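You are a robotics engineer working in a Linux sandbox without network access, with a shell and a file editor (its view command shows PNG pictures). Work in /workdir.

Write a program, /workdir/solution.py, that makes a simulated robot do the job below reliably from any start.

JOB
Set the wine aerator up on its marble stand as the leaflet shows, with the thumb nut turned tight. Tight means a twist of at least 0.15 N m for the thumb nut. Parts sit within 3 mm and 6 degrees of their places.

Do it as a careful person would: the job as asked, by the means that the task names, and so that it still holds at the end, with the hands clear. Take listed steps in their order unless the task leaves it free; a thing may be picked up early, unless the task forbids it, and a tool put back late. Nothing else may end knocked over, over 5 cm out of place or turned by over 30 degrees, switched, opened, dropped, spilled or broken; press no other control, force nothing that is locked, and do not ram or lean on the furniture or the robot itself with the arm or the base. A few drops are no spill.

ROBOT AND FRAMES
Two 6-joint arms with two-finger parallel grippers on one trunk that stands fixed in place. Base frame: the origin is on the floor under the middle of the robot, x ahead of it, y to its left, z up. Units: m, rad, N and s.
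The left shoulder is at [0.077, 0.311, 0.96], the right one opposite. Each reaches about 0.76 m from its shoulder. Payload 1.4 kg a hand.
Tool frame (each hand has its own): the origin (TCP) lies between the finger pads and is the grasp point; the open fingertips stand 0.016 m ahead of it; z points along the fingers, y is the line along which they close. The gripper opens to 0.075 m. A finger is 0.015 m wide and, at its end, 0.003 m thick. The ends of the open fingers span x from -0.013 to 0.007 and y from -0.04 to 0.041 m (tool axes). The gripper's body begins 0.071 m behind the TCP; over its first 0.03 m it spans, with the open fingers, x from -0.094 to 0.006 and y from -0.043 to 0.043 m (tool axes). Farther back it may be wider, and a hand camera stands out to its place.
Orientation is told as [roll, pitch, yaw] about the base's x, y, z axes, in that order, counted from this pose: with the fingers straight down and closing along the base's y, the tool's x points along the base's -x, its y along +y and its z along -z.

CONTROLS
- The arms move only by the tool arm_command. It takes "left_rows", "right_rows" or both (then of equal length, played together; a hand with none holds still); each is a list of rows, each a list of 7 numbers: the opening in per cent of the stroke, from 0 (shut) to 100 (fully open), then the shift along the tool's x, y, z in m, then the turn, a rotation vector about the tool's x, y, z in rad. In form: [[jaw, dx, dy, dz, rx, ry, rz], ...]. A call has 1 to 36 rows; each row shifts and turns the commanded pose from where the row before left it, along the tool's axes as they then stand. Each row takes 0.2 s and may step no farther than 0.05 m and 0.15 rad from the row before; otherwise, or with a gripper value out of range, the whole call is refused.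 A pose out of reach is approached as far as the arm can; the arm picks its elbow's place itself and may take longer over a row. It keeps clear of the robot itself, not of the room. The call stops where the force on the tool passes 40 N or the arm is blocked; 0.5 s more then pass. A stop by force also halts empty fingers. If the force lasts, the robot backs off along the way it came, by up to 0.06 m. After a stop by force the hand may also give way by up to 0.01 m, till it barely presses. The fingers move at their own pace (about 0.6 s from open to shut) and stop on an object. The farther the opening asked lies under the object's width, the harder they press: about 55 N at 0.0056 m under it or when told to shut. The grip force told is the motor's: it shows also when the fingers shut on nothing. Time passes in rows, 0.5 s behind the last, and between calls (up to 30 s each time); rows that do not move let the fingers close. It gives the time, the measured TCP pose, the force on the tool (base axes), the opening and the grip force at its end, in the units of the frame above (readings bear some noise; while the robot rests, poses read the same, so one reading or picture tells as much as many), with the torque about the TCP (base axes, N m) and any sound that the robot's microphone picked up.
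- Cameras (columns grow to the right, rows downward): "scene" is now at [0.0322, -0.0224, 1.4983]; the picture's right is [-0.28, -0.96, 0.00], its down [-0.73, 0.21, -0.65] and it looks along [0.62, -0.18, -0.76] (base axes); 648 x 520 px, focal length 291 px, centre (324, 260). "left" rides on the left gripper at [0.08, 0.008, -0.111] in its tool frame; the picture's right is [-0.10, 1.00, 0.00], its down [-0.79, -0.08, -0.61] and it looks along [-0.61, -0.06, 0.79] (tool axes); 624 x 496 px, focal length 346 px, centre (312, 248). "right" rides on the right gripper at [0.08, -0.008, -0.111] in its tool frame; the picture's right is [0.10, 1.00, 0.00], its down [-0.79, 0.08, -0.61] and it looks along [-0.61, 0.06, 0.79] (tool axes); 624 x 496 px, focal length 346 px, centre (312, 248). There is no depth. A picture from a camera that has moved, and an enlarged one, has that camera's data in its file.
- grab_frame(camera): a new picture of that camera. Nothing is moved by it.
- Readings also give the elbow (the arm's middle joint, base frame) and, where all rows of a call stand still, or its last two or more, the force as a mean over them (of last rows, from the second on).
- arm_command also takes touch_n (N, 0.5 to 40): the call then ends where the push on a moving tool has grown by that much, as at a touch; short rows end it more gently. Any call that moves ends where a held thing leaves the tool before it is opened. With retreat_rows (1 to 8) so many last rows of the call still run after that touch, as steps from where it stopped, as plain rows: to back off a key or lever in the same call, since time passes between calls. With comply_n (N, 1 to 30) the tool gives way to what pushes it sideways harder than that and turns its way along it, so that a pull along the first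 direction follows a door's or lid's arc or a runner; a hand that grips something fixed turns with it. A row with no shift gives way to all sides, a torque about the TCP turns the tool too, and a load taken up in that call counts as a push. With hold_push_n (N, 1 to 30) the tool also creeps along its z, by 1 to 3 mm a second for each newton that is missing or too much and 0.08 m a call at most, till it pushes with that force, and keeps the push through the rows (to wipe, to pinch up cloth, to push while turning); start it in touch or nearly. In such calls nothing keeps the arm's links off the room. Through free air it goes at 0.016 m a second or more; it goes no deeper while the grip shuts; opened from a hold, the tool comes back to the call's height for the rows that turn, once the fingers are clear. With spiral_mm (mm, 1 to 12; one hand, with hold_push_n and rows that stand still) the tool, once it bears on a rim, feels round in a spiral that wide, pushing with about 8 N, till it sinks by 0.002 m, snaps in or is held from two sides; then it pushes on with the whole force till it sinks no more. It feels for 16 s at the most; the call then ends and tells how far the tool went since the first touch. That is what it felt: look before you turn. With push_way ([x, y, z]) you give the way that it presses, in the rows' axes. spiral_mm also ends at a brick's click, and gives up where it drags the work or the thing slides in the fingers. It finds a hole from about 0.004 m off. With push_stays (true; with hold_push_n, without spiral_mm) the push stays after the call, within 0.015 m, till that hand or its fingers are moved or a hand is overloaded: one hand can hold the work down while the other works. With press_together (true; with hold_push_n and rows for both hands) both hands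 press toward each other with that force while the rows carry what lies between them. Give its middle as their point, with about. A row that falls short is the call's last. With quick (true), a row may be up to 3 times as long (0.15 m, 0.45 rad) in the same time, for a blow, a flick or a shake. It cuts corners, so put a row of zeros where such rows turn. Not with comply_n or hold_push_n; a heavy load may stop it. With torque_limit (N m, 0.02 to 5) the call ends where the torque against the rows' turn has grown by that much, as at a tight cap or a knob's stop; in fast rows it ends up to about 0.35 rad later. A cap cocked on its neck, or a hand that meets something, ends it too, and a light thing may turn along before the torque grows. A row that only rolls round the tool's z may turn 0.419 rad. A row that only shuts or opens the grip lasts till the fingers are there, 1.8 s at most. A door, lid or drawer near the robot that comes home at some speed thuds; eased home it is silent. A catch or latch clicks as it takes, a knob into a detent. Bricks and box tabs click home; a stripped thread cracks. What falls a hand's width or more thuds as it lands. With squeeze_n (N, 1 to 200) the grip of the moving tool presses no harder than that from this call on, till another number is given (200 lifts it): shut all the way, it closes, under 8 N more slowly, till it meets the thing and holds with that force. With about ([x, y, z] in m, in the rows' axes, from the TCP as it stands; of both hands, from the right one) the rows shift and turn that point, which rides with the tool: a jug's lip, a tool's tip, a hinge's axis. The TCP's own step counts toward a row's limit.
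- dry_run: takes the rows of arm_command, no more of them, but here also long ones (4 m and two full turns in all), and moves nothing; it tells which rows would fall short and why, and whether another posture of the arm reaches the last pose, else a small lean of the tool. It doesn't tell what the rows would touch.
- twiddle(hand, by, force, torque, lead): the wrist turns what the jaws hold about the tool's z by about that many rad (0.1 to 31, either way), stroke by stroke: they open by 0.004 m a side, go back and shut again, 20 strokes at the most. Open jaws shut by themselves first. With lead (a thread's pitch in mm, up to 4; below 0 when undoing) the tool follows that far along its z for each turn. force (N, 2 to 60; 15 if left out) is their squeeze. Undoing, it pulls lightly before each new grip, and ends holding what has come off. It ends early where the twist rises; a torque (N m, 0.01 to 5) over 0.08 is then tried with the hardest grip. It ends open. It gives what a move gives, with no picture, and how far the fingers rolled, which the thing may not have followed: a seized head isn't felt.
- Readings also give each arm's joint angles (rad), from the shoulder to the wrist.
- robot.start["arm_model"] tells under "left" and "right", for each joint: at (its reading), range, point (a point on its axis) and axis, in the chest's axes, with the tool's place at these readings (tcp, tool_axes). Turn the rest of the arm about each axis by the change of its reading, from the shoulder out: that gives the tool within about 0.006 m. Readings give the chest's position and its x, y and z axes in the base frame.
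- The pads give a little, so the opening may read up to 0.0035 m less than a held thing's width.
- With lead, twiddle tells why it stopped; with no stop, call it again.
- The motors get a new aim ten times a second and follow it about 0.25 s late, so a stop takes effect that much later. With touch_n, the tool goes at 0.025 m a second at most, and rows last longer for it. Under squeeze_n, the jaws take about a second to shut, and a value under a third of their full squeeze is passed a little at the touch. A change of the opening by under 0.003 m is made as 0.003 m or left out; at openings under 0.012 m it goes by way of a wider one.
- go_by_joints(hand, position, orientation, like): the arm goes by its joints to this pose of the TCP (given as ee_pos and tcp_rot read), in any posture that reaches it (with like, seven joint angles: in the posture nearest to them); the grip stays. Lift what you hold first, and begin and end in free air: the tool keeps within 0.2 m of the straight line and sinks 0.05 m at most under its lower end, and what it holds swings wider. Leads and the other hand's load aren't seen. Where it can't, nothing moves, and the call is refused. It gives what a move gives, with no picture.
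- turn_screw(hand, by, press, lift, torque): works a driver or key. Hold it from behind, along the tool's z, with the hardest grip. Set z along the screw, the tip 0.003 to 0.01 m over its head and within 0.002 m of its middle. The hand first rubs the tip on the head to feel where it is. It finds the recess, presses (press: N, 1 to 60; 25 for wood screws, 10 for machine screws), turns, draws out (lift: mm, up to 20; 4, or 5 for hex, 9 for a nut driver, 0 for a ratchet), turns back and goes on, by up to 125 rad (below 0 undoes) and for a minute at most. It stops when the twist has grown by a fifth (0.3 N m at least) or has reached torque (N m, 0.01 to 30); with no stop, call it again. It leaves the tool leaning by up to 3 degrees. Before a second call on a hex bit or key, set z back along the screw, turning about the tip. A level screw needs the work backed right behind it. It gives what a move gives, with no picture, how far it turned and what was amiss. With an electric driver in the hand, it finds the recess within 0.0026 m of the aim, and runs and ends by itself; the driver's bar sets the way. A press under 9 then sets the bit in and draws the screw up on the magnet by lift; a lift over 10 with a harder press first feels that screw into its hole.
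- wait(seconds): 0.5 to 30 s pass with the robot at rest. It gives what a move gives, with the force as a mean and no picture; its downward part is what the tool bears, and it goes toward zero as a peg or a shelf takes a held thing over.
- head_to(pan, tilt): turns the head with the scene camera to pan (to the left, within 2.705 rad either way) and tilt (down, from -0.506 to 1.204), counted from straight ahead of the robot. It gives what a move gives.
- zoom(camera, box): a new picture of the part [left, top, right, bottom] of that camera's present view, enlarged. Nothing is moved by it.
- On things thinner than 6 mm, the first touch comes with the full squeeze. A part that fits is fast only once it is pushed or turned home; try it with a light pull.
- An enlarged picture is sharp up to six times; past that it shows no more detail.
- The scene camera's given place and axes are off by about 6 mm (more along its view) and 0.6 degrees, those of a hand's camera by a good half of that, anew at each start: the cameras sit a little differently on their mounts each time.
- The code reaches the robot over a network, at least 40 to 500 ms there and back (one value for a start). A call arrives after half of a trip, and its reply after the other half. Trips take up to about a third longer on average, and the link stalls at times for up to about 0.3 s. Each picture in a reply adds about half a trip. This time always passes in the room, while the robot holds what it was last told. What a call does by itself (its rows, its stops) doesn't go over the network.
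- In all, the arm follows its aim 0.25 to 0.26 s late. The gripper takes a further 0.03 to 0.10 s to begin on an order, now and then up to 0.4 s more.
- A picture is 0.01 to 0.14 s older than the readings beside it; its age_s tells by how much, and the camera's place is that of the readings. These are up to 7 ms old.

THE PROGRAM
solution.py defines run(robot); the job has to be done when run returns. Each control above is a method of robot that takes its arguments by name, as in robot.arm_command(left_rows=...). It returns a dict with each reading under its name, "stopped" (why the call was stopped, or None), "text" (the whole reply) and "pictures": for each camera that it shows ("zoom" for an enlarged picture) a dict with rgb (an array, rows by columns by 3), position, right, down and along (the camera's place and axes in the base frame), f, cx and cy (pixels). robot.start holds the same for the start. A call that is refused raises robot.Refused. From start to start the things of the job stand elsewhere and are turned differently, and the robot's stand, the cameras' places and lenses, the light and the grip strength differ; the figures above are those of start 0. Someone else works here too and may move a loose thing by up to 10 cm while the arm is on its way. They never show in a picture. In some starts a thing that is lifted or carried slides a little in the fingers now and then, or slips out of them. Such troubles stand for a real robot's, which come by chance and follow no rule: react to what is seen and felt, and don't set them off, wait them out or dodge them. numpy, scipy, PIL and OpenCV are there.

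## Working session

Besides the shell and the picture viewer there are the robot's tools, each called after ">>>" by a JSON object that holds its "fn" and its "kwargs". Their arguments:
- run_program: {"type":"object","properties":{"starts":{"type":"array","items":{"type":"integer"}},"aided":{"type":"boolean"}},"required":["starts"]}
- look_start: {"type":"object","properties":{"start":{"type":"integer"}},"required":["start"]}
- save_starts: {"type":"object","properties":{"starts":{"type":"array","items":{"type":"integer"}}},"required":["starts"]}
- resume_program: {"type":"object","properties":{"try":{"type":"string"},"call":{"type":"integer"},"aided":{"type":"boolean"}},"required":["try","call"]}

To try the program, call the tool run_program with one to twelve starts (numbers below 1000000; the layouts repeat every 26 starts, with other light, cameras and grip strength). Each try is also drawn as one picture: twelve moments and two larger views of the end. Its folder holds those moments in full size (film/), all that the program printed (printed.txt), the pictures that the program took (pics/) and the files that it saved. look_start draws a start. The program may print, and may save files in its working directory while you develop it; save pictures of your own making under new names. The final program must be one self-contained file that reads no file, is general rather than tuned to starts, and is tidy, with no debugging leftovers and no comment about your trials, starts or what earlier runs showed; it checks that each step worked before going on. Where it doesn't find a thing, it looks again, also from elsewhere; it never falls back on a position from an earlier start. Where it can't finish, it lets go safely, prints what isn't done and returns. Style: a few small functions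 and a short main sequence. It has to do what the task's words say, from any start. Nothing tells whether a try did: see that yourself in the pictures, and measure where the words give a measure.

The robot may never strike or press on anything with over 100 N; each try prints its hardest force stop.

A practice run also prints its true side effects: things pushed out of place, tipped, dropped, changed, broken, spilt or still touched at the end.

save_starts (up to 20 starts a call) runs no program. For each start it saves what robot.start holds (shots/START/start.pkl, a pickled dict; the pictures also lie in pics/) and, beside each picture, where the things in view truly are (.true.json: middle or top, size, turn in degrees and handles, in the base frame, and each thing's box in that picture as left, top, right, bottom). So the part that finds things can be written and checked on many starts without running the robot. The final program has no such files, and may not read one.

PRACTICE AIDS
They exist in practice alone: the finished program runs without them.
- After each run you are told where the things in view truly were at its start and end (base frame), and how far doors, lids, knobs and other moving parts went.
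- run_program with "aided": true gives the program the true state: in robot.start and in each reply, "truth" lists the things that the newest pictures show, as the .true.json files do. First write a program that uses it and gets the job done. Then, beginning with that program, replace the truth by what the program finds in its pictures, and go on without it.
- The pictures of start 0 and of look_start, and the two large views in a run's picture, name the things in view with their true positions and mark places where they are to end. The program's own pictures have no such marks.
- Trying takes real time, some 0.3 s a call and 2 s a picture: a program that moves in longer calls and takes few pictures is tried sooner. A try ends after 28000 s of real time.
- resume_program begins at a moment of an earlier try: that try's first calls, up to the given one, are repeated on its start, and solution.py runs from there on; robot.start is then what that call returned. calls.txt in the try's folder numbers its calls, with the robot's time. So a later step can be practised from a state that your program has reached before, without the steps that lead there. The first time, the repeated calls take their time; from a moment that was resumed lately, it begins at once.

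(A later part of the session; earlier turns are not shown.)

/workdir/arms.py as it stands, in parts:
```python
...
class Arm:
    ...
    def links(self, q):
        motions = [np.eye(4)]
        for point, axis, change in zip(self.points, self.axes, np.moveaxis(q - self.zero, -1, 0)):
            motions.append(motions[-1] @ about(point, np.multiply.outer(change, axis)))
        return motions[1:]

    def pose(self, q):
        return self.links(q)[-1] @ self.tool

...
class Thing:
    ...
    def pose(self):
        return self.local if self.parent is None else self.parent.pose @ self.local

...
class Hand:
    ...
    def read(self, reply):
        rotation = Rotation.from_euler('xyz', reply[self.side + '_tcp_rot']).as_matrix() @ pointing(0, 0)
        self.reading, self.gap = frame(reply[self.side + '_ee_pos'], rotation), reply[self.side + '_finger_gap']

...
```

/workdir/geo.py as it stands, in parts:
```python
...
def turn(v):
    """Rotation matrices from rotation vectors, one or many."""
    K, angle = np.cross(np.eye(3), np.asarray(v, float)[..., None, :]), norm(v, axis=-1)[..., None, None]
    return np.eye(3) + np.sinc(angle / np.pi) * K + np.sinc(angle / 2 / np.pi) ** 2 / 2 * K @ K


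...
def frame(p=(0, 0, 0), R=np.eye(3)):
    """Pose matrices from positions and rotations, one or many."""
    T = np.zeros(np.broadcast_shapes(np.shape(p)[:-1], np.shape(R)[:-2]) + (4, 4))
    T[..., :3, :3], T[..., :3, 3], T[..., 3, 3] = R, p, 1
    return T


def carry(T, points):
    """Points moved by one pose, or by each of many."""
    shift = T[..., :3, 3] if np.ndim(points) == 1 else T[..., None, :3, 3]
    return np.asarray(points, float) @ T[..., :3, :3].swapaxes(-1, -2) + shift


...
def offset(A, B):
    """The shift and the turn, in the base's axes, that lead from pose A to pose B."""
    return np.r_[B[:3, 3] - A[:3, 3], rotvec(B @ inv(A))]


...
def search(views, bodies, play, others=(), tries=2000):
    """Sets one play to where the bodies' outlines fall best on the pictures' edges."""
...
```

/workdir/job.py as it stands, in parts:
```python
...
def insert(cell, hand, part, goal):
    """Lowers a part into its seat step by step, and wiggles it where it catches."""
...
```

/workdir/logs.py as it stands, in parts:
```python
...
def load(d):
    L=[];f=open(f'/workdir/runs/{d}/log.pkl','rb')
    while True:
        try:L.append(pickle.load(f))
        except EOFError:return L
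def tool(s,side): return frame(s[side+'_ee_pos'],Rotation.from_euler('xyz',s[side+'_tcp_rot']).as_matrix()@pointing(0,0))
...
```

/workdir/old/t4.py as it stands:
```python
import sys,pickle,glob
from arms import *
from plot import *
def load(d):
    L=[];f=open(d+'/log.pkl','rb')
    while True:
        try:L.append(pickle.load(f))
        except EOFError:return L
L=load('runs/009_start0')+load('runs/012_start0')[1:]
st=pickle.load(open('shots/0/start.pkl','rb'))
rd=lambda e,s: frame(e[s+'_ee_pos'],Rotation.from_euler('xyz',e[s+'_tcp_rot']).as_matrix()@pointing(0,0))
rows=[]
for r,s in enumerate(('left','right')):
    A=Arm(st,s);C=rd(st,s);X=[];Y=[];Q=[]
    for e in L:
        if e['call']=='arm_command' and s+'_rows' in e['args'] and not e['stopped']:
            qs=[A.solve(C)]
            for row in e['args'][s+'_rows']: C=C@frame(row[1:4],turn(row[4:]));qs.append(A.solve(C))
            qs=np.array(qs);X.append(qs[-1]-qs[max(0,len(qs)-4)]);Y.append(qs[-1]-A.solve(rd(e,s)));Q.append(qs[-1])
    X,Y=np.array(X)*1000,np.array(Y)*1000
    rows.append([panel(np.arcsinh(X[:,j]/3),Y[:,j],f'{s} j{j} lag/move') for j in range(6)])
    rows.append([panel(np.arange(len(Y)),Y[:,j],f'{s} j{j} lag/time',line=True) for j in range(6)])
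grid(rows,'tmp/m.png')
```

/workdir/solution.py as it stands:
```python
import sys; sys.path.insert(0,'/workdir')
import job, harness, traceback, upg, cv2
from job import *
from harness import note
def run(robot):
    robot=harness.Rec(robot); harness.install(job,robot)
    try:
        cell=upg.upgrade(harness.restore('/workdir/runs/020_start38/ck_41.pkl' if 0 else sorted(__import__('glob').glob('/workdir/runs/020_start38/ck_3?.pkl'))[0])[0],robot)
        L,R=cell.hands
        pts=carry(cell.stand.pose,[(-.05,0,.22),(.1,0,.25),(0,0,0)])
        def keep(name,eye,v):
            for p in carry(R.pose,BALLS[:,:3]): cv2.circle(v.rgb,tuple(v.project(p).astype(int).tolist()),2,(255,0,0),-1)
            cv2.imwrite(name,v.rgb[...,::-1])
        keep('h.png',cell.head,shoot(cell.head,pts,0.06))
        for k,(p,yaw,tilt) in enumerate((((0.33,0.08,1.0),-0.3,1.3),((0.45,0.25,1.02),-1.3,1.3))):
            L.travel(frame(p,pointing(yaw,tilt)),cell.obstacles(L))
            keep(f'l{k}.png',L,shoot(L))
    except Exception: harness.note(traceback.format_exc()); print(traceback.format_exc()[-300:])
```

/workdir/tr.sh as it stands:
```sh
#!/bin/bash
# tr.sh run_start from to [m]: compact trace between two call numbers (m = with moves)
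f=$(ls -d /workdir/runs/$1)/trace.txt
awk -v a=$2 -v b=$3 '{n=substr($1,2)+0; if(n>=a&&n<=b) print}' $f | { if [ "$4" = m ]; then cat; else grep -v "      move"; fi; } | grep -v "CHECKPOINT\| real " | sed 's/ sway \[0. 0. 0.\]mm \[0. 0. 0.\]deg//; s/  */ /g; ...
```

```bash
cd /workdir && cat > build.py <<'EOF'
"""dev: concatenates the modules to the single file"""
import re,sys
DOC=open('doc.txt').read()
TITLES={'geo':None,'parts':None,'arms':'arms','seeing':'cameras','cell':'the parts and the work place','job':None}
out=[]
for m,title in TITLES.items():
    lines=[l for l in open(m+'.py').read().splitlines() if not l.endswith('# dev') and not re.match(r'from (geo|parts|arms|seeing|cell) import \*',l)]
    text='\n'.join(lines).strip('\n')
    if title: text='# '+'-'*64+' '+title+'\n\n'+text
    out.append(text)
s=DOC+'\n'+'\n\n\n'.join(out)+'\n'
s=re.sub(r'\n{4,}','\n\n\n',s)
open(sys.argv[1] if len(sys.argv)>1 else 'solution.py','w').write(s)
print(len(s.splitlines()),'lines')
EOF
cat > doc.txt <<'EOF'
"""Sets a wine aerator up on its stand: drip cup, ring arm, thumb nut (turned tight), aerator, sieve.

Things are found and measured by fitting the edges of their shapes to the pictures. The head finds them; the hand's
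camera guides each grasp and each insertion. Every step is checked, and one that failed is tried again.
"""
EOF
python build.py tmp/sol.py && python -c "
import sys; sys.path.insert(0,'tmp'); import sol; print('ok')"; grep -n "label" *.py | head; cat viz.py emu.py t4.py; ls runs | tail -30; cat runs/020_start37/trace.txt | grep -v "      move" | head -50
```

```text
1268 lines
ok
geo.py:109:        self.colour, self.label = tags[:, 0].astype(int), tags[:, 1].astype(int)
mont.py:3:def mont(files,out,cols=2,scale=1.0,label=True):
mont.py:10:        if label and isinstance(files[k],str):
from geo import *
def overlay(view,bodies,others=(),scale=1,text=None):
    im=cv2.resize(view.rgb,None,fx=scale,fy=scale,interpolation=cv2.INTER_CUBIC)
    for o in outlines([view],bodies,others,2000):
        for u,s_ in zip((o.u+.5)*scale-.5,o.weight>.9):
            cv2.circle(im,tuple(int(x) for x in np.round(u*16)),10,(0,255,0) if s_ else (0,255,255),-1,cv2.LINE_AA,4)
    if text: cv2.putText(im,text,(4,16),0,0.55,(255,0,0),2)
    return im
"""dev only: offline head camera from the tiles of run 008"""
import glob,cv2,json,pickle,numpy as np
from dev import rawpic
class Emu:
    class Refused(Exception): pass
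    def __init__(s,n):
        d=f'/workdir/runs/008_start{n}'
        s.start=pickle.load(open(f'/workdir/shots/{n}/start.pkl','rb'))
        s.wide=rawpic(sorted(glob.glob(d+'/pics/*_scene.png'))[-1])
        Z=[rawpic(f) for f in sorted(glob.glob(d+'/pics/*_zoom.png'))]
        s.big=np.vstack([np.hstack([z['rgb'] for z in Z[4*j:4*j+4]]) for j in range(3)]); s.z=Z[0]
        s.truth={t['name']:t for t in json.load(open(f'/workdir/shots/{n}/pics/000_scene.true.json'))['things']}; s.count=0
        L=[];f=open(d+'/log.pkl','rb')
        while True:
            try:L.append(pickle.load(f))
            except EOFError:break
        s.last=L[-1]['state']
    def head_to(s,**k): return s.last
    def grab_frame(s,camera): return {'pictures':{'scene':s.wide}}
    def zoom(s,camera,box):
        s.count+=1
        w=s.wide;k=648/(box[2]-box[0]);p=dict(w,f=w['f']*k,cx=(w['cx']-box[0])*k,cy=(w['cy']-box[1])*k)
        def warp(im,c):
            a=c['f']/p['f'];im=cv2.GaussianBlur(im,(0,0),max(0.01,0.9*np.sqrt(max(a*a-1,0))))
            return cv2.warpAffine(im,np.array([[a,0,c['cx']-.5-a*(p['cx']-.5)],[0,a,c['cy']-.5-a*(p['cy']-.5)]]),(648,520),flags=cv2.INTER_LINEAR|cv2.WARP_INVERSE_MAP)
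        m=warp(np.full(s.big.shape,255,np.uint8),s.z)>250
        im=np.where(m,warp(s.big,s.z),warp(w['rgb'],w)).astype(float)
        p['rgb']=(im+np.random.randn(*im.shape)*(2 if k<5 else 0)).clip(0,255).astype(np.uint8)
        return {'pictures':{'zoom':p}}
NAMES={'stand':'marble aerator stand','cup':'drip cup','arm':'ring arm','aerator':'wine aerator','sieve':'sediment sieve','nut':'thumb nut','board':'black work board'}
import job,cell as C,harness,sys,time,os
from job import *
from emu import Emu
import arms
os.chdir('tmp')
S={}
def note(*a):
    if a[0]=='found': S[a[1]]=a[2]
    if a[0] in('found board','found stand'): S[a[0][6:]]=a[1]
job.note=C.note=note
def fake(s,moves,**k):
    for m in moves: s.reading=s.reading@frame(m[:3],turn(m[3:]))
arms.Hand.command=fake
N={'stand':'marble aerator stand','sieve':'sediment sieve','aerator':'wine aerator'}
for n in map(int,sys.argv[1:]):
    rb=Emu(n);cell=Cell(rb)
    take_stock(cell);T=rb.truth;d0=cell.stand.middle-T[N['stand']]['centre'];out=[]
    for p in cell.parts:
        t=T[N.get(p.name,p.name)]
        out.append(f"{p.name.split()[-1]} {S[p.name]:.2f} "+('NONE' if p.local is None else f"{np.abs(p.middle-t['centre']-d0).max()*1000:.0f}mm t{np.degrees(np.arccos(p.pose[2,2])):.0f}/{t['tilt']}"))
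    print(n,f"b{S['board']:.2f} s{S['stand']:.2f}",' | '.join(out),f"holder {S['holder']:.2f}",None if cell.holder.local is None else ((inv(cell.board.pose)@cell.holder.pose)[:2,3]*1000).round(),flush=True)
016_start1
016_start2
016_start4
017_start4
018_start10
018_start11
018_start12
018_start2
018_start26
018_start27
018_start3
018_start5
018_start6
018_start7
018_start8
018_start9
019_start3
020_start11
020_start28
020_start29
020_start30
020_start31
020_start32
020_start33
020_start34
020_start35
020_start36
020_start37
020_start38
021_start38
[5 8s] found stand 0.8901 p[469.1  31.7 770. ] yaw-45.8 tilt0.0
[6 8s]     fit scene x6.0 stand0.88 sway [ 0.3  0.6 -3.2]mm [-0.1 -0.1  0. ]deg 
[7 8s] found board 0.8967 p[435.6   7.6 770. ] yaw-45.5 tilt0.0
[8 8s]     fit scene x3.0 board0.89 stand0.89 sway [ 1.  -0.2 -1.4]mm [ 0.  0. -0.]deg 
[9 8s]     fit scene x6.0 stand0.88 sway [0. 0. 0.]mm [0. 0. 0.]deg 
[13 8s] found ring arm 0.8862 p[364.4 122.2 769.4] yaw118.9 tilt1.1
[13 8s] found aerator 0.8855 p[346.6 -24.5 769.8] yaw-45.8 tilt1.5
[13 8s] found holder 0.9051 p[ 499.1 -121.   770. ] yaw-44.9 tilt0.0
[13 8s] found drip cup 0.8171 p[535.2 -84.5 770.4] yaw-45.7 tilt5.7
[13 8s] found sieve 0.8546 p[ 492.4 -188.3  769.4] yaw-45.6 tilt0.1
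[13 8s] found thumb nut 0.6287 p[261.  118.7 770.4] yaw-45.6 tilt21.5
[13 8s] vs truth: stand [ 2. -3.  1.] cup[-1  0  1] arm[0 1 1] nut[ 2 -1  0] aerator[1 1 0] sieve[0 0 0]
[13 8s] CHECKPOINT 13 call 13
[13 8s]    real 75 cpu 13
[13 8s] plan drip cup right 2.261 (6,1) False
[15 27s]     fit right x1.0 stand0.86 sway [ -7.4 -11.9   5.3]mm [-0.3 -1.6  2.1]deg 
[15 27s]     fit right x1.0 stand0.86 sway [-0.5 -4.2  2.5]mm [-0.1 -1.5  2.3]deg 
[17 32s]     fit right x1.5 cup0.00 sway [-0.4 -4.4 -1.6]mm [-0.   0.2 -0.4]deg MISSED
[18 32s]     fit right x1.0 cup0.00 sway [-0.5 -4.3 -1.7]mm [-0.1  0.1 -0.5]deg MISSED
[19 32s] study drip cup 0.05837 p[525.1 -80.9 777.4] yaw-45.5 tilt17.2
[19 32s] MISHAP the drip cup is not where it was
[23 42s]     fit scene x6.0 stand0.90 sway [0. 0. 0.]mm [0. 0. 0.]deg 
[24 42s]     fit scene x6.0 holder0.90 sway [0. 0. 0.]mm [0. 0. 0.]deg 
[25 42s]     fit scene x6.0 cup0.79 sway [0. 0. 0.]mm [0. 0. 0.]deg 
[26 42s]     fit scene x6.0 arm0.88 sway [0. 0. 0.]mm [0. 0. 0.]deg 
[27 42s]     fit scene x6.0 nut0.73 sway [0. 0. 0.]mm [0. 0. 0.]deg 
[28 42s]     fit scene x6.0 aerator0.90 sway [0. 0. 0.]mm [0. 0. 0.]deg 
[29 42s]     fit scene x6.0 sieve0.88 sway [0. 0. 0.]mm [0. 0. 0.]deg 
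[29 42s] vs truth: stand [ 2. -3.  1.] cup[-1  0  1] arm[0 1 2] nut[1 2 1] aerator[0 1 0] sieve[ 0  0 -1]
[29 42s] CHECKPOINT 29 call 29
[29 42s]    real 114 cpu 20
[29 42s] plan drip cup right 2.248 (6,1) False
[31 52s]     fit right x1.5 cup0.00 sway [-0.7 -4.3 -1.3]mm [ 0.1  0.2 -0.4]deg MISSED
[32 52s]     fit right x1.0 cup0.00 sway [-0.6 -4.1 -1.5]mm [ 0.   0.1 -0.5]deg MISSED
[33 52s] study drip cup 0.1146 p[528.8 -68.6 775.7] yaw-54.5 tilt36.2
[33 52s] MISHAP the drip cup is not where it was
[37 61s]     fit scene x6.0 stand0.88 sway [0. 0. 0.]mm [0. 0. 0.]deg 
[38 61s]     fit scene x6.0 holder0.90 sway [0. 0. 0.]mm [0. 0. 0.]deg 
[39 61s]     fit scene x6.0 cup0.77 sway [0. 0. 0.]mm [0. 0. 0.]deg 
[40 61s]     fit scene x6.0 arm0.87 sway [0. 0. 0.]mm [0. 0. 0.]deg 
[41 61s]     fit scene x6.0 nut0.71 sway [0. 0. 0.]mm [0. 0. 0.]deg 
[42 61s]     fit scene x6.0 aerator0.91 sway [0. 0. 0.]mm [0. 0. 0.]deg 
[43 61s]     fit scene x6.0 sieve0.90 sway [0. 0. 0.]mm [0. 0. 0.]deg 
[43 61s] vs truth: stand [ 2. -3.  1.] cup[-2  0  2] arm[0 1 2] nut[1 2 0] aerator[0 1 0] sieve[ 1  0 -2]
[43 61s] CHECKPOINT 43 call 43
[43 61s]    real 142 cpu 25
[43 61s] plan drip cup right 2.236 (6,1) False
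[45 73s]     fit right x1.6 cup0.00 sway [-0.6 -4.7 -1.4]mm [-0.   0.2 -0.4]deg MISSED
[46 73s]     fit right x1.0 cup0.00 sway [-0.6 -4.5 -1.5]mm [-0.   0.1 -0.5]deg MISSED
[47 73s] study drip cup 0.1051 p[538.9 -73.  778.3] yaw-53.6 tilt34.2
```

```bash
cd /workdir && cp -r . /tmp/null 2>/dev/null --no-clobber --parents geo.py >/dev/null 2>&1; rm -rf /tmp/null; mkdir -p old/v20 && cp geo.py parts.py arms.py seeing.py cell.py job.py old/v20/ && cat t3.py && ls runs/021_start38 runs/021_start38/film | head -30; grep "plan " runs/020_start*/trace.txt | awk '{print}' | sed 's/.*_start//; s/\/trace.txt//' | cut -c1-90 | awk 'NR<=90'
```

```text
import job,cell as C,harness,sys,time,os
from job import *
from emu import Emu
import arms
os.chdir('tmp')
def note(*a): print('   ',' '.join(harness.fmt(x) for x in a))
job.note=C.note=note
def fake(s,moves,**k):
    for m in moves: s.reading=s.reading@frame(m[:3],turn(m[3:]))
arms.Hand.command=fake
for n in map(int,sys.argv[1:]):
    print('start',n);rb=Emu(n);cell=Cell(rb);t=time.time()
    take_stock(cell);print(' t',time.time()-t, 'holder',None if cell.holder.local is None else (inv(cell.board.pose)@cell.holder.pose)[:3,3])
    for p in cell.parts:
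        try:
            if p.local is not None: plan(cell,p)
        except Mishap as e: print(e)
        p.put(p.home,p.base)
        if p is cell.nut: print('    strokes',[len(stroke_of(cell,h)) for h in cell.hands])
    print(' t',time.time()-t)
runs/021_start38:
calls.txt
film
film.png
h.png
l0.png
l1.png
log.pkl
ov
pics
printed.txt
solution.py
trace.txt

runs/021_start38/film:
00_0s.png
01_6s.png
02_22s.png
03_28s.png
04_33s.png
05_42s.png
06_42s.png
07_54s.png
08_60s.png
09_69s.png
10_76s.png
11_80s.png
11:[13 11s] plan drip cup right 2.001 (6,1) False
11:[29 44s] plan drip cup right 1.997 (6,1) False
11:[50 66s] plan drip cup right 1.457 (4,1) False
11:[85 119s] plan ring arm left 1.456 (3,1) True
11:[102 141s] plan ring arm left 2.535 (2,5) True
11:[127 178s] plan ring arm left 1.65 (0,3) False
11:[160 220s] plan thumb nut right 0.7755 (9,9) False
11:[369 590s] plan aerator left 0.6093 (0,3) False
11:[401 633s] plan sieve right 0.6526 (6,4) False
28:[13 10s] plan drip cup right 1.254 (6,1) False
28:[46 70s] plan ring arm left 1.001 (0,3) False
28:[81 120s] plan thumb nut right 0.8271 (9,7) False
28:[294 495s] plan aerator right 0.559 (6,4) False
28:[314 520s] plan aerator right 0.5617 (6,4) False
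28:[342 563s] plan sieve right 0.5235 (4,3) False
28:[363 589s] plan sieve right 0.4064 (3,4) False
29:[13 10s] plan drip cup right 1.198 (7,1) False
29:[56 77s] plan drip cup right 1.376 (7,3) False
29:[95 129s] plan ring arm left 1.643 (3,3) True
29:[122 168s] plan ring arm right 0.7886 (1,7) False
29:[154 213s] plan thumb nut right 0.9118 (9,9) False
29:[176 236s] plan thumb nut right 0.7677 (9,9) False
29:[420 637s] plan aerator right 0.3889 (7,3) False
29:[454 684s] plan sieve right 0.5211 (8,3) False
30:[13 7s] plan drip cup right 1.551 (1,1) False
30:[48 63s] plan ring arm right 0.3858 (1,9) False
30:[86 113s] plan thumb nut left 0.842 (23,9) False
30:[90 124s] plan thumb nut left 0.7218 (0,9) False
30:[330 506s] plan aerator right 0.7962 (3,4) False
30:[350 529s] plan aerator right 0.8064 (3,4) False
30:[385 576s] plan sieve right 0.5426 (4,4) False
31:[13 8s] plan drip cup right 1.198 (9,1) False
31:[47 80s] plan ring arm left 0.5483 (1,9) False
31:[87 143s] plan thumb nut left 0.7954 (7,9) False
31:[311 570s] plan aerator right 0.3784 (8,4) False
31:[344 629s] plan sieve right 0.5366 (7,3) False
32:[13 10s] plan drip cup right 1.477 (7,2) False
32:[50 71s] plan ring arm left 0.6009 (0,5) False
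32:[69 91s] plan ring arm left 0.5922 (0,5) False
32:[103 137s] plan thumb nut right 0.8569 (8,9) False
32:[308 487s] plan aerator left 0.5116 (1,2) False
32:[338 531s] plan sieve right 0.7696 (6,4) False
33:[13 4s] plan drip cup left 1.183 (3,3) False
33:[49 66s] plan ring arm left 0.7096 (1,9) False
33:[87 121s] plan thumb nut left 0.856 (6,9) False
33:[358 548s] plan aerator right 0.8726 (8,4) False
33:[396 605s] plan sieve right 1.166 (2,4) False
34:[13 8s] plan drip cup right 1.4 (8,1) False
34:[44 72s] plan ring arm right 0.3915 (1,7) False
34:[77 126s] plan thumb nut left 0.8021 (0,9) False
34:[292 538s] plan aerator right 0.6864 (3,3) False
34:[325 593s] plan sieve right 0.5334 (4,4) False
35:[13 4s] plan drip cup right 1.101 (9,3) False
35:[48 63s] plan ring arm left 0.5119 (1,7) False
35:[88 112s] plan thumb nut left 0.7656 (5,7) False
35:[309 483s] plan aerator right 0.3862 (8,4) False
35:[340 526s] plan sieve right 0.8402 (3,4) False
36:[13 11s] plan drip cup left 1.111 (4,1) False
36:[40 57s] plan drip cup right 1.388 (11,3) False
36:[45 73s] plan drip cup right 1.35 (8,1) False
36:[79 120s] plan ring arm left 0.4494 (1,7) False
36:[115 172s] plan thumb nut left 0.8236 (3,5) False
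36:[319 559s] plan aerator right 0.3391 (8,4) False
36:[353 613s] plan sieve left 0.5445 (2,3) False
37:[13 8s] plan drip cup right 2.261 (6,1) False
37:[29 42s] plan drip cup right 2.248 (6,1) False
37:[43 61s] plan drip cup right 2.236 (6,1) False
37:[57 82s] plan drip cup right 2.222 (6,1) False
37:[71 103s] plan drip cup right 2.209 (6,1) False
37:[85 123s] plan drip cup right 2.199 (6,1) False
37:[99 144s] plan drip cup right 2.192 (6,1) False
37:[113 164s] plan drip cup right 2.188 (6,1) False
38:[13 4s] plan drip cup right 1.013 (9,1) False
38:[37 42s] plan drip cup right 1.003 (9,1) False
38:[79 106s] plan ring arm left 0.4831 (1,9) False
38:[107 138s] plan ring arm left 0.4933 (1,9) False
38:[147 197s] plan thumb nut left 0.8997 (5,7) False
38:[173 225s] plan thumb nut left 0.8155 (4,7) False
38:[394 598s] plan aerator right 0.3488 (7,4) False
38:[426 647s] plan sieve right 0.5955 (9,4) False
38:[447 672s] plan sieve right 0.5549 (9,4) False
```

View /workdir/start0/pics/000_scene.png

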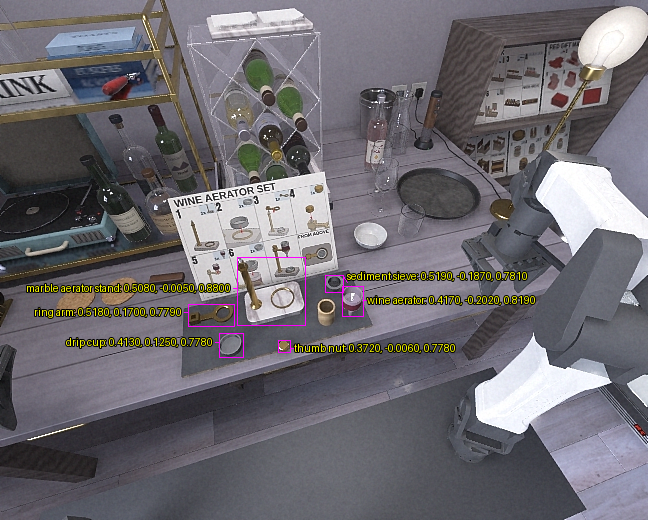

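```bash
cd /workdir && cat logs.py; ./tr.sh 020_start29 24 50 m; echo; ./tr.sh 020_start29 154 178 m | cut -c1-150
```

```text
import pickle,numpy as np
from job import *
def load(d):
    L=[];f=open(f'/workdir/runs/{d}/log.pkl','rb')
    while True:
        try:L.append(pickle.load(f))
        except EOFError:return L
def tool(s,side): return frame(s[side+'_ee_pos'],Rotation.from_euler('xyz',s[side+'_tcp_rot']).as_matrix()@pointing(0,0))
def truth(e,name): return next((t for t in e.get('truth') or [] if t['name']==name),None)
[24] move right 1 d [1.2 -0. 1.6]mm [-0. -0.1 0.1]deg F [-0.8 -0.4 2.] T [-0.05 0.02 -0.02] gap 0.0751 
[25] move right 1 d [0. 0. 0.]mm [0. 0. 0.]deg F [-0.7 0. -0.1] T [0.01 -0.01 -0.05] gap 0.0554 
[25] gripped 0.0554
[26] TRUE drip cup [0.409, 0.016, 0.778] -> [0.408, 0.015, 0.804] yaw -96 tilt 0
[26] move right 3 d [-13.4 0.7 -26.6]mm [0. 0. -0.]deg F [0.3 -0.7 -3.4] T [0.04 -0.03 0.] gap 0.0554 
[27] fit right x2.4 cup0.83 sway [0. -0.5 -0.5]mm [-0.2 0. -0.]deg 
[28] TRUE drip cup [0.408, 0.015, 0.804] -> [0.508, -0.098, 0.843] yaw -111 tilt 1
[28] move right 22 d [-0.9 -94.1 -19.3]mm [-0.5 2.4 17.5]deg F [-1. -0.4 2.8] T [-0.02 -0.02 -0.05] gap 0.0554 
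[29] fit right x1.5 stand0.78 cup0.91 sway [1.6 0.8 1.6]mm [0.1 -0.2 -0.1]deg 
[29] left [-3.1 0.1 -44.8]mm [-0.7 0.3 0.]deg
[30] TRUE drip cup [0.508, -0.098, 0.842] -> [0.502, -0.096, 0.806] yaw -111 tilt 1
[30] move right 6 d [19.1 -0.8 30.2]mm [0.6 0.3 -0.3]deg F [1.6 0.7 0.8] T [0.02 0.07 0.02] gap 0.0554 
[31] fit right x2.8 stand0.64 cup0.76 sway [-0.4 -0.5 -1.1]mm [-0.1 0.1 -0.]deg 
[31] left [3.4 -1.8 -7.7]mm [0.3 -0.5 0.]deg
[32] move right 1 d [-3.6 -1.7 0.2]mm [-0.2 -0.5 0.1]deg F [3.2 1.8 -0.3] T [0.04 0.06 -0.04] gap 0.0554 
[33] fit right x2.7 stand0.65 cup0.78 sway [-0.6 1.1 -0.7]mm [-0. 0.1 0.]deg 
[33] left [1.1 -2.1 -6.7]mm [0.1 -0.1 0.]deg
[34] move right 1 d [-2.1 -2. -1.6]mm [-0.1 -0.1 0.]deg F [1.4 1.5 -2.6] T [0.04 -0.06 -0.08] gap 0.0554 
[35] fit right x2.7 stand0.66 cup0.79 sway [-0.2 -0.2 -0.5]mm [-0.1 0.1 -0.1]deg 
[35] left [-0.2 1.2 -6.8]mm [0.2 -0.1 0.]deg
[36] move right 2 d [3.4 1. 5.9]mm [-0.2 -0.1 0.1]deg F [-2.4 -0.6 1.4] T [0.01 0.03 0.] gap 0.0554 
[37] fit right x2.8 stand0.65 cup0.79 sway [0.7 -0.1 1.]mm [0.1 -0.1 -0.1]deg 
[37] left [-1.7 0.6 -5.3]mm [0.1 0.2 -0.]deg
[38] move right 14 d [1.2 0.3 0.5]mm [-0. -0. 0.]deg F [4.9 2.8 -1.2] T [0.02 0.03 0.02] gap 0.0554 
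[39] fit right x2.9 stand0.60 cup0.73 sway [-0.2 -0.3 -0.8]mm [-0.1 0.1 -0.]deg 
[39] left [-0. 0.3 -1.9]mm [-0.2 0. -0.]deg
[40] TRUE drip cup [0.505, -0.098, 0.801] -> [0.509, -0.097, 0.802] yaw -110 tilt 7
[40] move right 14 d [0.5 0.2 0.9]mm [-0. -0. 0.]deg F [4.6 1.8 1.3] T [-0.06 0.03 -0.01] gap 0.0551 
[41] fit right x2.8 stand0.63 cup0.70 sway [0.2 -0.2 0.2]mm [0. -0. -0.]deg 
[41] left [-5.3 -0.7 -2.8]mm [-0.9 6.6 0.1]deg
[42] move right 14 d [1.3 -0.4 0.4]mm [-0. -0. 0.]deg F [5.4 3.1 1.5] T [-0.05 0.06 -0.03] gap 0.0551 
[43] fit right x2.7 stand0.64 cup0.67 sway [0.1 0.1 0.2]mm [0. -0. -0.]deg 
[43] left [-5. -1. -2.6]mm [-0.9 7.3 0.2]deg
[44] move right 1 d [0. 0. 0.]mm [0. 0. 0.]deg F [3.1 1.6 -0.5] T [-0.01 -0.06 0.] gap 0.0751 
[45] move right 5 d [-1.6 -0.4 -54.5]mm [-0. -0. 0.]deg F [5.5 2.8 -1.6] T [0.04 -0.03 0.09] gap 0.0751 
[46] fit right x2.9 stand0.76 cup0.79 sway [-0.1 -0.2 0.3]mm [-0.1 0. 0.3]deg 
[46] seat drip cup [5. 0.9 3.3]mm [1.4 -7. -0.2]deg
[46] MISHAP the drip cup does not sit in its place
[47] move right 4 d [-1.3 -0.2 -39.6]mm [-0. -0. 0.]deg F [0.7 -0.5 -1.8] T [0.05 -0.02 0.1] gap 0.0751 
[48] move right 4 d [-19.1 1.5 -38.4]mm [-0.1 -0.2 0.]deg F [1. 0.5 -0.5] T [0.01 0.01 0.03] gap 0.0751 
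[49] move right 16 d [173.3 -391.2 -87.9]mm [8.2 27.2 20.2]deg F [2.2 -2.3 2.3] T [-0.05 -0.01 -0.06] gap 0.0751 
[50] fit scene x5.7 stand0.89 

[154] fit scene x6.0 sieve0.92 
[154] vs truth: stand [6. -6. 1.] cup[0 0 0] arm[0 0 0] nut[2 1 -2] aerator[0 0 0] sieve[0 0 0]
[154] plan thumb nut right 0.9118 (9,9) False
[155] move right 21 d [-183. 407.2 325.9]mm [-23.1 -39.3 -65.3]deg F [-0.3 -1.2 3.3] T [-0.08 0.11 0.05] gap 0.051 
[156] fit right x1.6 nut0.88 sway [0.4 2.7 -0.4]mm [0.2 0.1 0.4]deg 
[157] TRUE thumb nut [0.415, 0.137, 0.778] -> [0.412, 0.069, 0.778] yaw -85 tilt 0
[157] move right 2 d [2.6 0.9 19.6]mm [0.5 -0.9 0.2]deg F [-1.6 -2.7 2.9] T [-0.1 0.09 0.1] gap 0.051 
[158] move right 1 d [-0.5 -1.9 -1.6]mm [0.2 -0.1 0.1]deg F [1.9 3.5 -0.2] T [-0.06 0.05 -0.02] gap 0.051 
[159] move right 3 d [-1.1 0.6 26.9]mm [0.2 -0.2 0.1]deg F [-4.6 -6.4 2.3] T [0.07 0. 0.04] gap 0.051 
[160] move right 1 d [2.6 -1.2 1.]mm [-0.1 0.4 -0.1]deg F [-0.7 0. 2.3] T [-0.02 0.04 0.03] gap 0.051 
[161] fit right x3.0 nut0.14 sway [0.2 0.7 1.3]mm [0.1 -0.1 0.1]deg MISSED
[162] fit right x1.8 nut0.39 sway [0.1 -0.1 1.7]mm [0.1 -0.2 -0.]deg MISSED
[162] MISHAP the thumb nut is not where it was
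[163] move right 4 d [-0.7 -1.2 -39.9]mm [-0. -0. 0.]deg F [2.9 3.8 -1.8] T [0.04 -0.02 0.07] gap 0.051 
[164] move right 4 d [-32.3 3.4 -28.7]mm [-0.1 -0.2 0.]deg F [-0.3 -1.4 -2.8] T [0.06 -0.02 0.08] gap 0.051 
[165] move right 22 d [398.4 -395.4 -227.7]mm [2.2 52.8 65.4]deg F [-0.5 0.6 -2.7] T [-0.06 0.02 0.08] gap 0.051 
[166] fit scene x5.7 stand0.90 
[167] fit scene x6.0 holder0.93 
[168] fit scene x6.0 arm0.89 
[168] seat ring arm [0.1 0.3 -0.]mm [2. -0.7 -0.3]deg
[169] fit scene x6.0 nut0.00 MISSED
[170] fit scene x6.0 nut0.00 MISSED
[171] fit scene x6.0 aerator0.91 
[172] fit scene x6.0 sieve0.92 
[176] found thumb nut 0.8541 p[418.1 63.9 769.8] yaw-90.2 tilt1.1
[176] vs truth: stand [6. -6. 1.] cup[0 0 0] arm[0 0 0] nut[0 1 0] aerator[0 0 0] sieve[0 0 0]
[176] plan thumb nut right 0.7677 (9,9) False
[177] move right 23 d [-15.9 419.8 324.5]mm [-41.6 -29. -61.6]deg F [0.3 0.7 3.6] T [-0.08 0.08 0.] gap 0.051 
[178] fit right x1.6 nut0.88 sway [-1.9 -1. 2.1]mm [-0. -0.3 -0.]deg 
```

```bash
cd /workdir && cat > tmp/wr.py <<'EOF'
import sys; sys.path.insert(0,'/workdir')
from job import *
import pickle
np.set_printoptions(precision=4,suppress=True)
s=pickle.load(open('/workdir/shots/0/start.pkl','rb'))
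for side in ('left','right'):
    a=Arm(s,side)
    print(side,a.zero,a.limits)
    q=a.zero.copy(); q[4]=np.pi/2; q[5]=0
    L=a.links(q); T=inv(a.pose(q))
    for k in (2,3,4,5): print(k,carry(T@L[k],a.points[k]),(T@L[k])[:3,:3]@a.axes[k])
    print('wrist',carry(T@L[5],a.wrist))
EOF
python tmp/wr.py
```

```text
left [-0.5746  0.0709  1.6666  1.4003  1.5781 -0.5707] [[-2.5831 -1.5359  0.0349 -1.5359  0.0349 -2.0595]
 [ 3.0194  2.0595  3.0543  1.5359  3.1067  2.0595]]
2 [ 0.2077 -0.     -0.2227] [ 0.0001  1.     -0.0001]
3 [-0.044  -0.0001 -0.2403] [ 0.0001  1.     -0.0001]
4 [-0.0835  0.     -0.1663] [-1.      0.      0.0001]
5 [-0.044  0.    -0.131] [ 0. -0. -1.]
wrist [-0.044   0.     -0.1663]
right [-0.5791  0.0698  1.6677  1.3985  1.5787 -0.5742] [[-2.5831 -1.5359  0.0349 -1.5359  0.0349 -2.0595]
 [ 3.0194  2.0595  3.0543  1.5359  3.1067  2.0595]]
2 [ 0.2076  0.     -0.2232] [-0.  1.  0.]
3 [-0.044  -0.     -0.2403] [-0.  1.  0.]
4 [-0.0835 -0.     -0.1663] [ 1.      0.0001 -0.    ]
5 [-0.0441 -0.     -0.131 ] [0. 0. 1.]
wrist [-0.0441 -0.     -0.1663]
```

```bash
cd /workdir && cat > ins.py <<'EOF'
"""dev: insertion sequences with wiggles"""
import sys,glob,re
for d in sorted(glob.glob(f'runs/{sys.argv[1]}_start*')):
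    L=open(d+'/trace.txt').read().splitlines(); name=''; seq=[]; wig=0
    def flush():
        if any(s=='W' for s in seq):
            k=seq.index('W'); print(d[14:],name,' '.join(seq[max(0,k-2):]))
    for l in L:
        if ' plan ' in l or 'CHECKPOINT' in l:
            flush(); seq=[]
            if ' plan ' in l: name=l.split(' plan ')[1][:9]
        m=re.search(r'\]   left \[(.*?)\]mm',l)
        if m: seq.append('('+','.join(f'{float(x):.1f}' for x in m.group(1).split())+')')
        m=re.search(r'move \w+ (\d+) d \[(.*?)\]mm',l)
        if m and 11<=int(m.group(1))<=15 and max(abs(float(x)) for x in m.group(2).split())<2 and seq and 'stroke' not in name: seq.append('W')
        if ' stroke ' in l: flush(); seq=[]; name='stroke'
        if 'MISHAP' in l: seq.append('MISHAP')
    flush()
EOF
python ins.py 020; python ins.py 018
```

```text
11 drip cup  (0.7,-1.5,-7.0) (1.3,0.3,-3.4) W (-1.0,-1.0,-2.6) W (-0.8,0.2,-0.2)
11 thumb nut (0.3,0.3,-14.3) (-0.7,-0.7,-10.3) W (-0.9,-0.9,-9.8) W (-0.1,0.2,-7.2)
11 sieve rig (0.5,0.5,-7.8) (0.3,0.4,-1.8) W (0.0,0.1,-1.6)
28 drip cup  (-0.8,0.1,-8.5) (-0.2,0.3,-1.5) W (-0.7,-0.6,0.9)
28 sieve rig (-0.3,0.6,-17.6) (0.0,0.8,-11.4) W (0.2,-0.5,-9.3) (0.6,-0.2,-5.0) W (-0.4,-0.5,-3.8) W (-0.4,-0.5,-3.2) W (-0.5,-0.5,-2.8) W (-0.6,-0.5,-2.0)
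29 drip cup  (-0.2,1.2,-6.8) (-1.7,0.6,-5.3) W (-0.0,0.3,-1.9) W (-5.3,-0.7,-2.8) W (-5.0,-1.0,-2.6) MISHAP
29 drip cup  (-0.8,-0.8,-7.8) (-0.7,-0.7,-3.7) W (-1.4,-0.3,-3.1) W (-1.1,-0.0,-0.8)
29 thumb nut (-1.4,1.4,-16.9) (0.8,0.8,-11.1) W (-0.8,-1.5,-10.4) W (-0.0,0.0,-7.3)
29 aerator r (-0.1,0.2,-9.8) (-0.8,0.3,-2.1) W (-0.6,0.0,-0.6)
30 ring arm  (0.7,0.6,-13.2) (0.6,0.4,-3.5) W (1.0,0.9,-0.7)
31 ring arm  (0.9,-0.3,-9.8) (0.9,-0.3,-1.9) W (0.4,-0.3,-0.2)
31 aerator r (0.3,0.3,-24.6) (-0.3,-0.2,-13.7) W (-0.4,-0.3,-12.2) (0.4,-0.4,-0.8)
32 drip cup  (-1.2,1.0,-8.3) (0.4,0.7,-2.2) W (-1.4,-1.8,-3.5) W (-0.8,-0.6,-2.1)
32 ring arm  (0.7,0.5,-23.5) (0.2,0.3,-16.2) W (0.4,-0.3,-12.7) (-0.1,-0.0,-0.1)
33 drip cup  (-0.5,0.4,-9.2) (-1.2,0.8,-6.0) W (-0.5,-0.8,-0.8)
33 ring arm  (-0.8,-0.3,-21.2) (0.4,-0.2,-16.8) W (-0.2,0.8,-17.0) W (1.3,-0.3,-11.7) (0.6,-0.2,-2.5) W (0.5,0.2,-0.2)
33 aerator r (1.6,0.3,-6.7) (0.1,-0.5,-5.5) W (0.1,0.2,-0.4)
33 sieve rig (0.0,-0.3,-20.6) (0.9,0.3,-9.6) W (0.8,0.7,-4.9) (0.4,0.1,-0.2)
34 ring arm  (0.0,-0.4,-23.1) (0.9,0.9,-15.3) W (0.7,1.4,-12.8) (0.7,1.5,-0.3)
35 drip cup  (1.2,1.0,-6.4) (-0.1,0.2,-1.6) W (-1.1,0.0,0.6)
35 sieve rig (0.7,-0.3,-16.6) (1.2,0.0,-9.6) W (-1.1,-0.5,-10.1) W (-1.1,-0.2,-9.7) (-0.2,-0.8,-1.8) W (-0.7,0.0,-0.3)
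36 drip cup  (-1.8,-0.5,-9.5) (0.4,-0.7,-2.2) W (-0.4,-0.6,0.2)
36 ring arm  (-0.6,-0.2,-23.6) (-0.2,-0.6,-16.4) W (1.0,0.2,-12.4) (0.8,0.2,-1.4)
38 drip cup  (-1.6,0.9,-8.8) (0.3,0.8,-1.8) W (-0.4,-0.7,-0.1)
38 ring arm  (0.2,0.3,-22.1) (-1.1,0.4,-18.6) W (1.0,-0.3,-15.1) W (1.4,-0.3,-11.0) (0.7,-0.3,-2.7) W (0.6,-0.2,-0.2)
38 aerator r (-0.7,-0.5,-10.2) (-0.8,0.0,-2.8) W (0.1,0.2,-0.7)
38 sieve rig (-0.2,0.1,-17.4) (0.7,0.8,-12.3) W (-1.3,0.2,-11.0) W (0.8,0.9,-6.9) (0.2,0.5,-4.5) W (-0.0,-0.2,-1.4)
10 drip cup  (-1.0,0.1,-8.4) (0.1,-0.9,-1.6) W (-0.5,-0.2,0.9)
10 ring arm  (0.4,0.2,-22.9) (0.4,-0.3,-14.6) W (0.9,-0.3,-12.4) (1.1,-0.1,-0.7)
10 aerator r (-0.1,-0.4,-24.2) (-0.8,-0.5,-14.0) W (-0.7,0.3,-12.2) (-0.4,0.3,-1.1)
2 drip cup  (-0.5,0.6,-8.3) (-1.6,-0.0,-2.9) W (-0.7,0.1,0.8)
2 aerator r (-0.3,-0.7,-26.2) (-0.8,0.3,-12.9) W (-0.5,-0.3,-10.9) (0.2,0.7,-1.8) W (-0.8,-0.2,-0.3)
26 ring arm  (-0.1,-0.8,-21.6) (0.7,-0.0,-15.4) W (1.2,-0.1,-11.9) (1.1,0.1,-1.7) W (0.7,0.2,-0.3)
26 thumb nut (-0.8,0.2,-15.0) (-1.0,-0.1,-9.3) W (-0.3,-0.2,-7.2)
26 aerator r (-1.0,0.1,-12.1) (-0.1,0.8,-3.3) W (-0.6,0.1,-0.4)
27 drip cup  (-0.3,2.1,-9.2) (0.8,0.6,-2.2) W (-0.0,-0.6,-0.3)
27 ring arm  (-0.7,0.1,-24.6) (-1.7,-0.4,-18.3) W (0.4,0.4,-16.4) W (1.6,-0.3,-10.8) (1.1,-0.1,-1.5)
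27 thumb nut (-0.4,0.5,-16.5) (-0.4,-0.3,-8.6) W (-2.1,-0.7,-11.1) W (-2.8,-0.6,-11.0) W (0.0,0.2,-7.4)
3 ring arm  (0.5,1.0,-22.6) (1.0,0.4,-15.3) W (1.0,-0.1,-13.0) (0.9,-0.2,-0.3)
3 aerator r (0.1,-0.1,-23.7) (-1.7,-0.2,-14.9) W (-0.3,-0.2,-10.5) (-0.9,-0.5,-1.8) W (0.4,0.6,-0.5)
3 sieve rig (1.1,0.9,-16.3) (0.8,0.7,-10.7) W (-1.0,-0.2,-8.8) (0.4,0.4,-0.3)
5 ring arm  (0.5,0.7,-23.1) (-0.2,0.4,-16.3) W (1.4,-0.2,-12.2) (0.7,0.3,-2.5) W (0.4,0.2,-0.2)
5 aerator r (-0.2,0.8,-10.3) (-0.7,0.1,-4.3) W (-0.2,-0.2,-0.3)
6 ring arm  (0.5,-0.1,-24.4) (0.7,-0.3,-14.7) W (0.6,-0.3,-12.2) (0.7,-0.4,-0.7)
6 aerator l (-0.3,-0.5,-23.4) (-1.2,0.7,-14.1) W (0.0,0.1,-10.7) (0.3,0.5,-0.8)
7 ring arm  (-0.1,0.2,-22.5) (-0.1,0.0,-16.8) W (1.0,-0.1,-12.9) (0.9,-0.2,-1.8) W (0.4,-0.2,-0.2)
7 thumb nut (-1.0,1.5,-16.4) (-1.2,0.4,-10.0) W (-0.4,0.2,-7.2)
8 drip cup  (0.2,-0.0,-6.7) (-1.4,-0.6,-3.5) W (0.0,0.2,-1.0)
8 thumb nut (0.4,-0.3,-15.3) (-0.0,-1.1,-9.9) W (-0.0,0.3,-7.5)
9 drip cup  (0.0,0.3,-7.8) (-0.8,-0.1,-1.9) W (-1.2,0.1,-0.5)
9 ring arm  (-0.3,-0.6,-22.3) (0.6,-0.1,-14.8) W (1.0,0.2,-11.0) (1.2,-0.0,-0.6)
9 aerator r (-0.6,-0.2,-9.4) (-0.7,-0.4,-5.1) W (-0.4,-0.5,-2.3) W (-0.3,-0.4,-0.5)
```

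```bash
cd /workdir && cat > resid.py <<'EOF'
"""dev: how far the reading falls short of each call's rows"""
import sys,glob,os
from logs import *
np.set_printoptions(precision=1,suppress=True)
A=[]
for d in sorted(sum([glob.glob(f'runs/{r}_start*') for r in sys.argv[1:]],[])):
    L=load(os.path.basename(d))
    for a,b in zip(L,L[1:]):
        if b['call']!='arm_command': continue
        side='left' if 'left_rows' in b['args'] else 'right'
        T=tool(a['state'],side)
        for r in b['args'][side+'_rows']: T=T@frame(r[1:4],turn(r[4:]))
        o=offset(tool(b['state'],side),T)
        A.append((norm(o[:3])*1000,np.degrees(norm(o[3:])),len(b['args'][side+'_rows']),d[5:],b['n'],bool(b['stopped']),'torque_limit' in b['args'],norm(b[side+'_force'])))
ok=[a for a in A if not a[5] and not a[6]]
print(len(ok),np.percentile([a[0] for a in ok],[50,90,99,99.9]),np.percentile([a[1] for a in ok],[50,90,99,99.9]),np.percentile([a[7] for a in ok],[50,90,99,99.9]))
for k in (0,1,7):
    print()
    for a in sorted(ok,key=lambda a:-a[k])[:9]: print(f'{a[0]:.1f}mm {a[1]:.1f}deg F{a[7]:.0f}',*a[2:5])
EOF
OPENBLAS_NUM_THREADS=1 python resid.py 018 020
```

```text
4554 [1.6 3.7 6.1 8.9] [0.4 0.9 1.4 2.6] [ 5.6  9.9 12.6 14.6]

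47.9mm 10.6deg F24 34 020_start31 25
32.9mm 8.7deg F28 7 020_start38 50
28.0mm 6.3deg F17 3 020_start11 91
10.8mm 2.9deg F4 4 020_start11 93
9.6mm 4.4deg F1 16 020_start38 54
8.4mm 0.7deg F6 22 018_start3 111
8.3mm 1.4deg F12 11 020_start31 31
8.1mm 1.1deg F11 20 018_start7 119
8.1mm 1.2deg F3 15 020_start31 88

47.9mm 10.6deg F24 34 020_start31 25
32.9mm 8.7deg F28 7 020_start38 50
28.0mm 6.3deg F17 3 020_start11 91
9.6mm 4.4deg F1 16 020_start38 54
10.8mm 2.9deg F4 4 020_start11 93
4.9mm 2.4deg F10 17 020_start35 136
6.1mm 2.3deg F10 17 020_start35 144
5.1mm 2.2deg F11 16 020_start35 272
5.0mm 2.2deg F10 17 020_start35 288

32.9mm 8.7deg F28 7 020_start38 50
47.9mm 10.6deg F24 34 020_start31 25
28.0mm 6.3deg F17 3 020_start11 91
1.4mm 0.3deg F15 3 020_start28 371
6.0mm 0.4deg F15 5 018_start7 36
1.0mm 0.1deg F14 3 018_start7 31
3.5mm 0.6deg F14 1 018_start7 133
1.2mm 0.6deg F14 14 018_start7 274
1.2mm 0.3deg F14 1 018_start7 268
```

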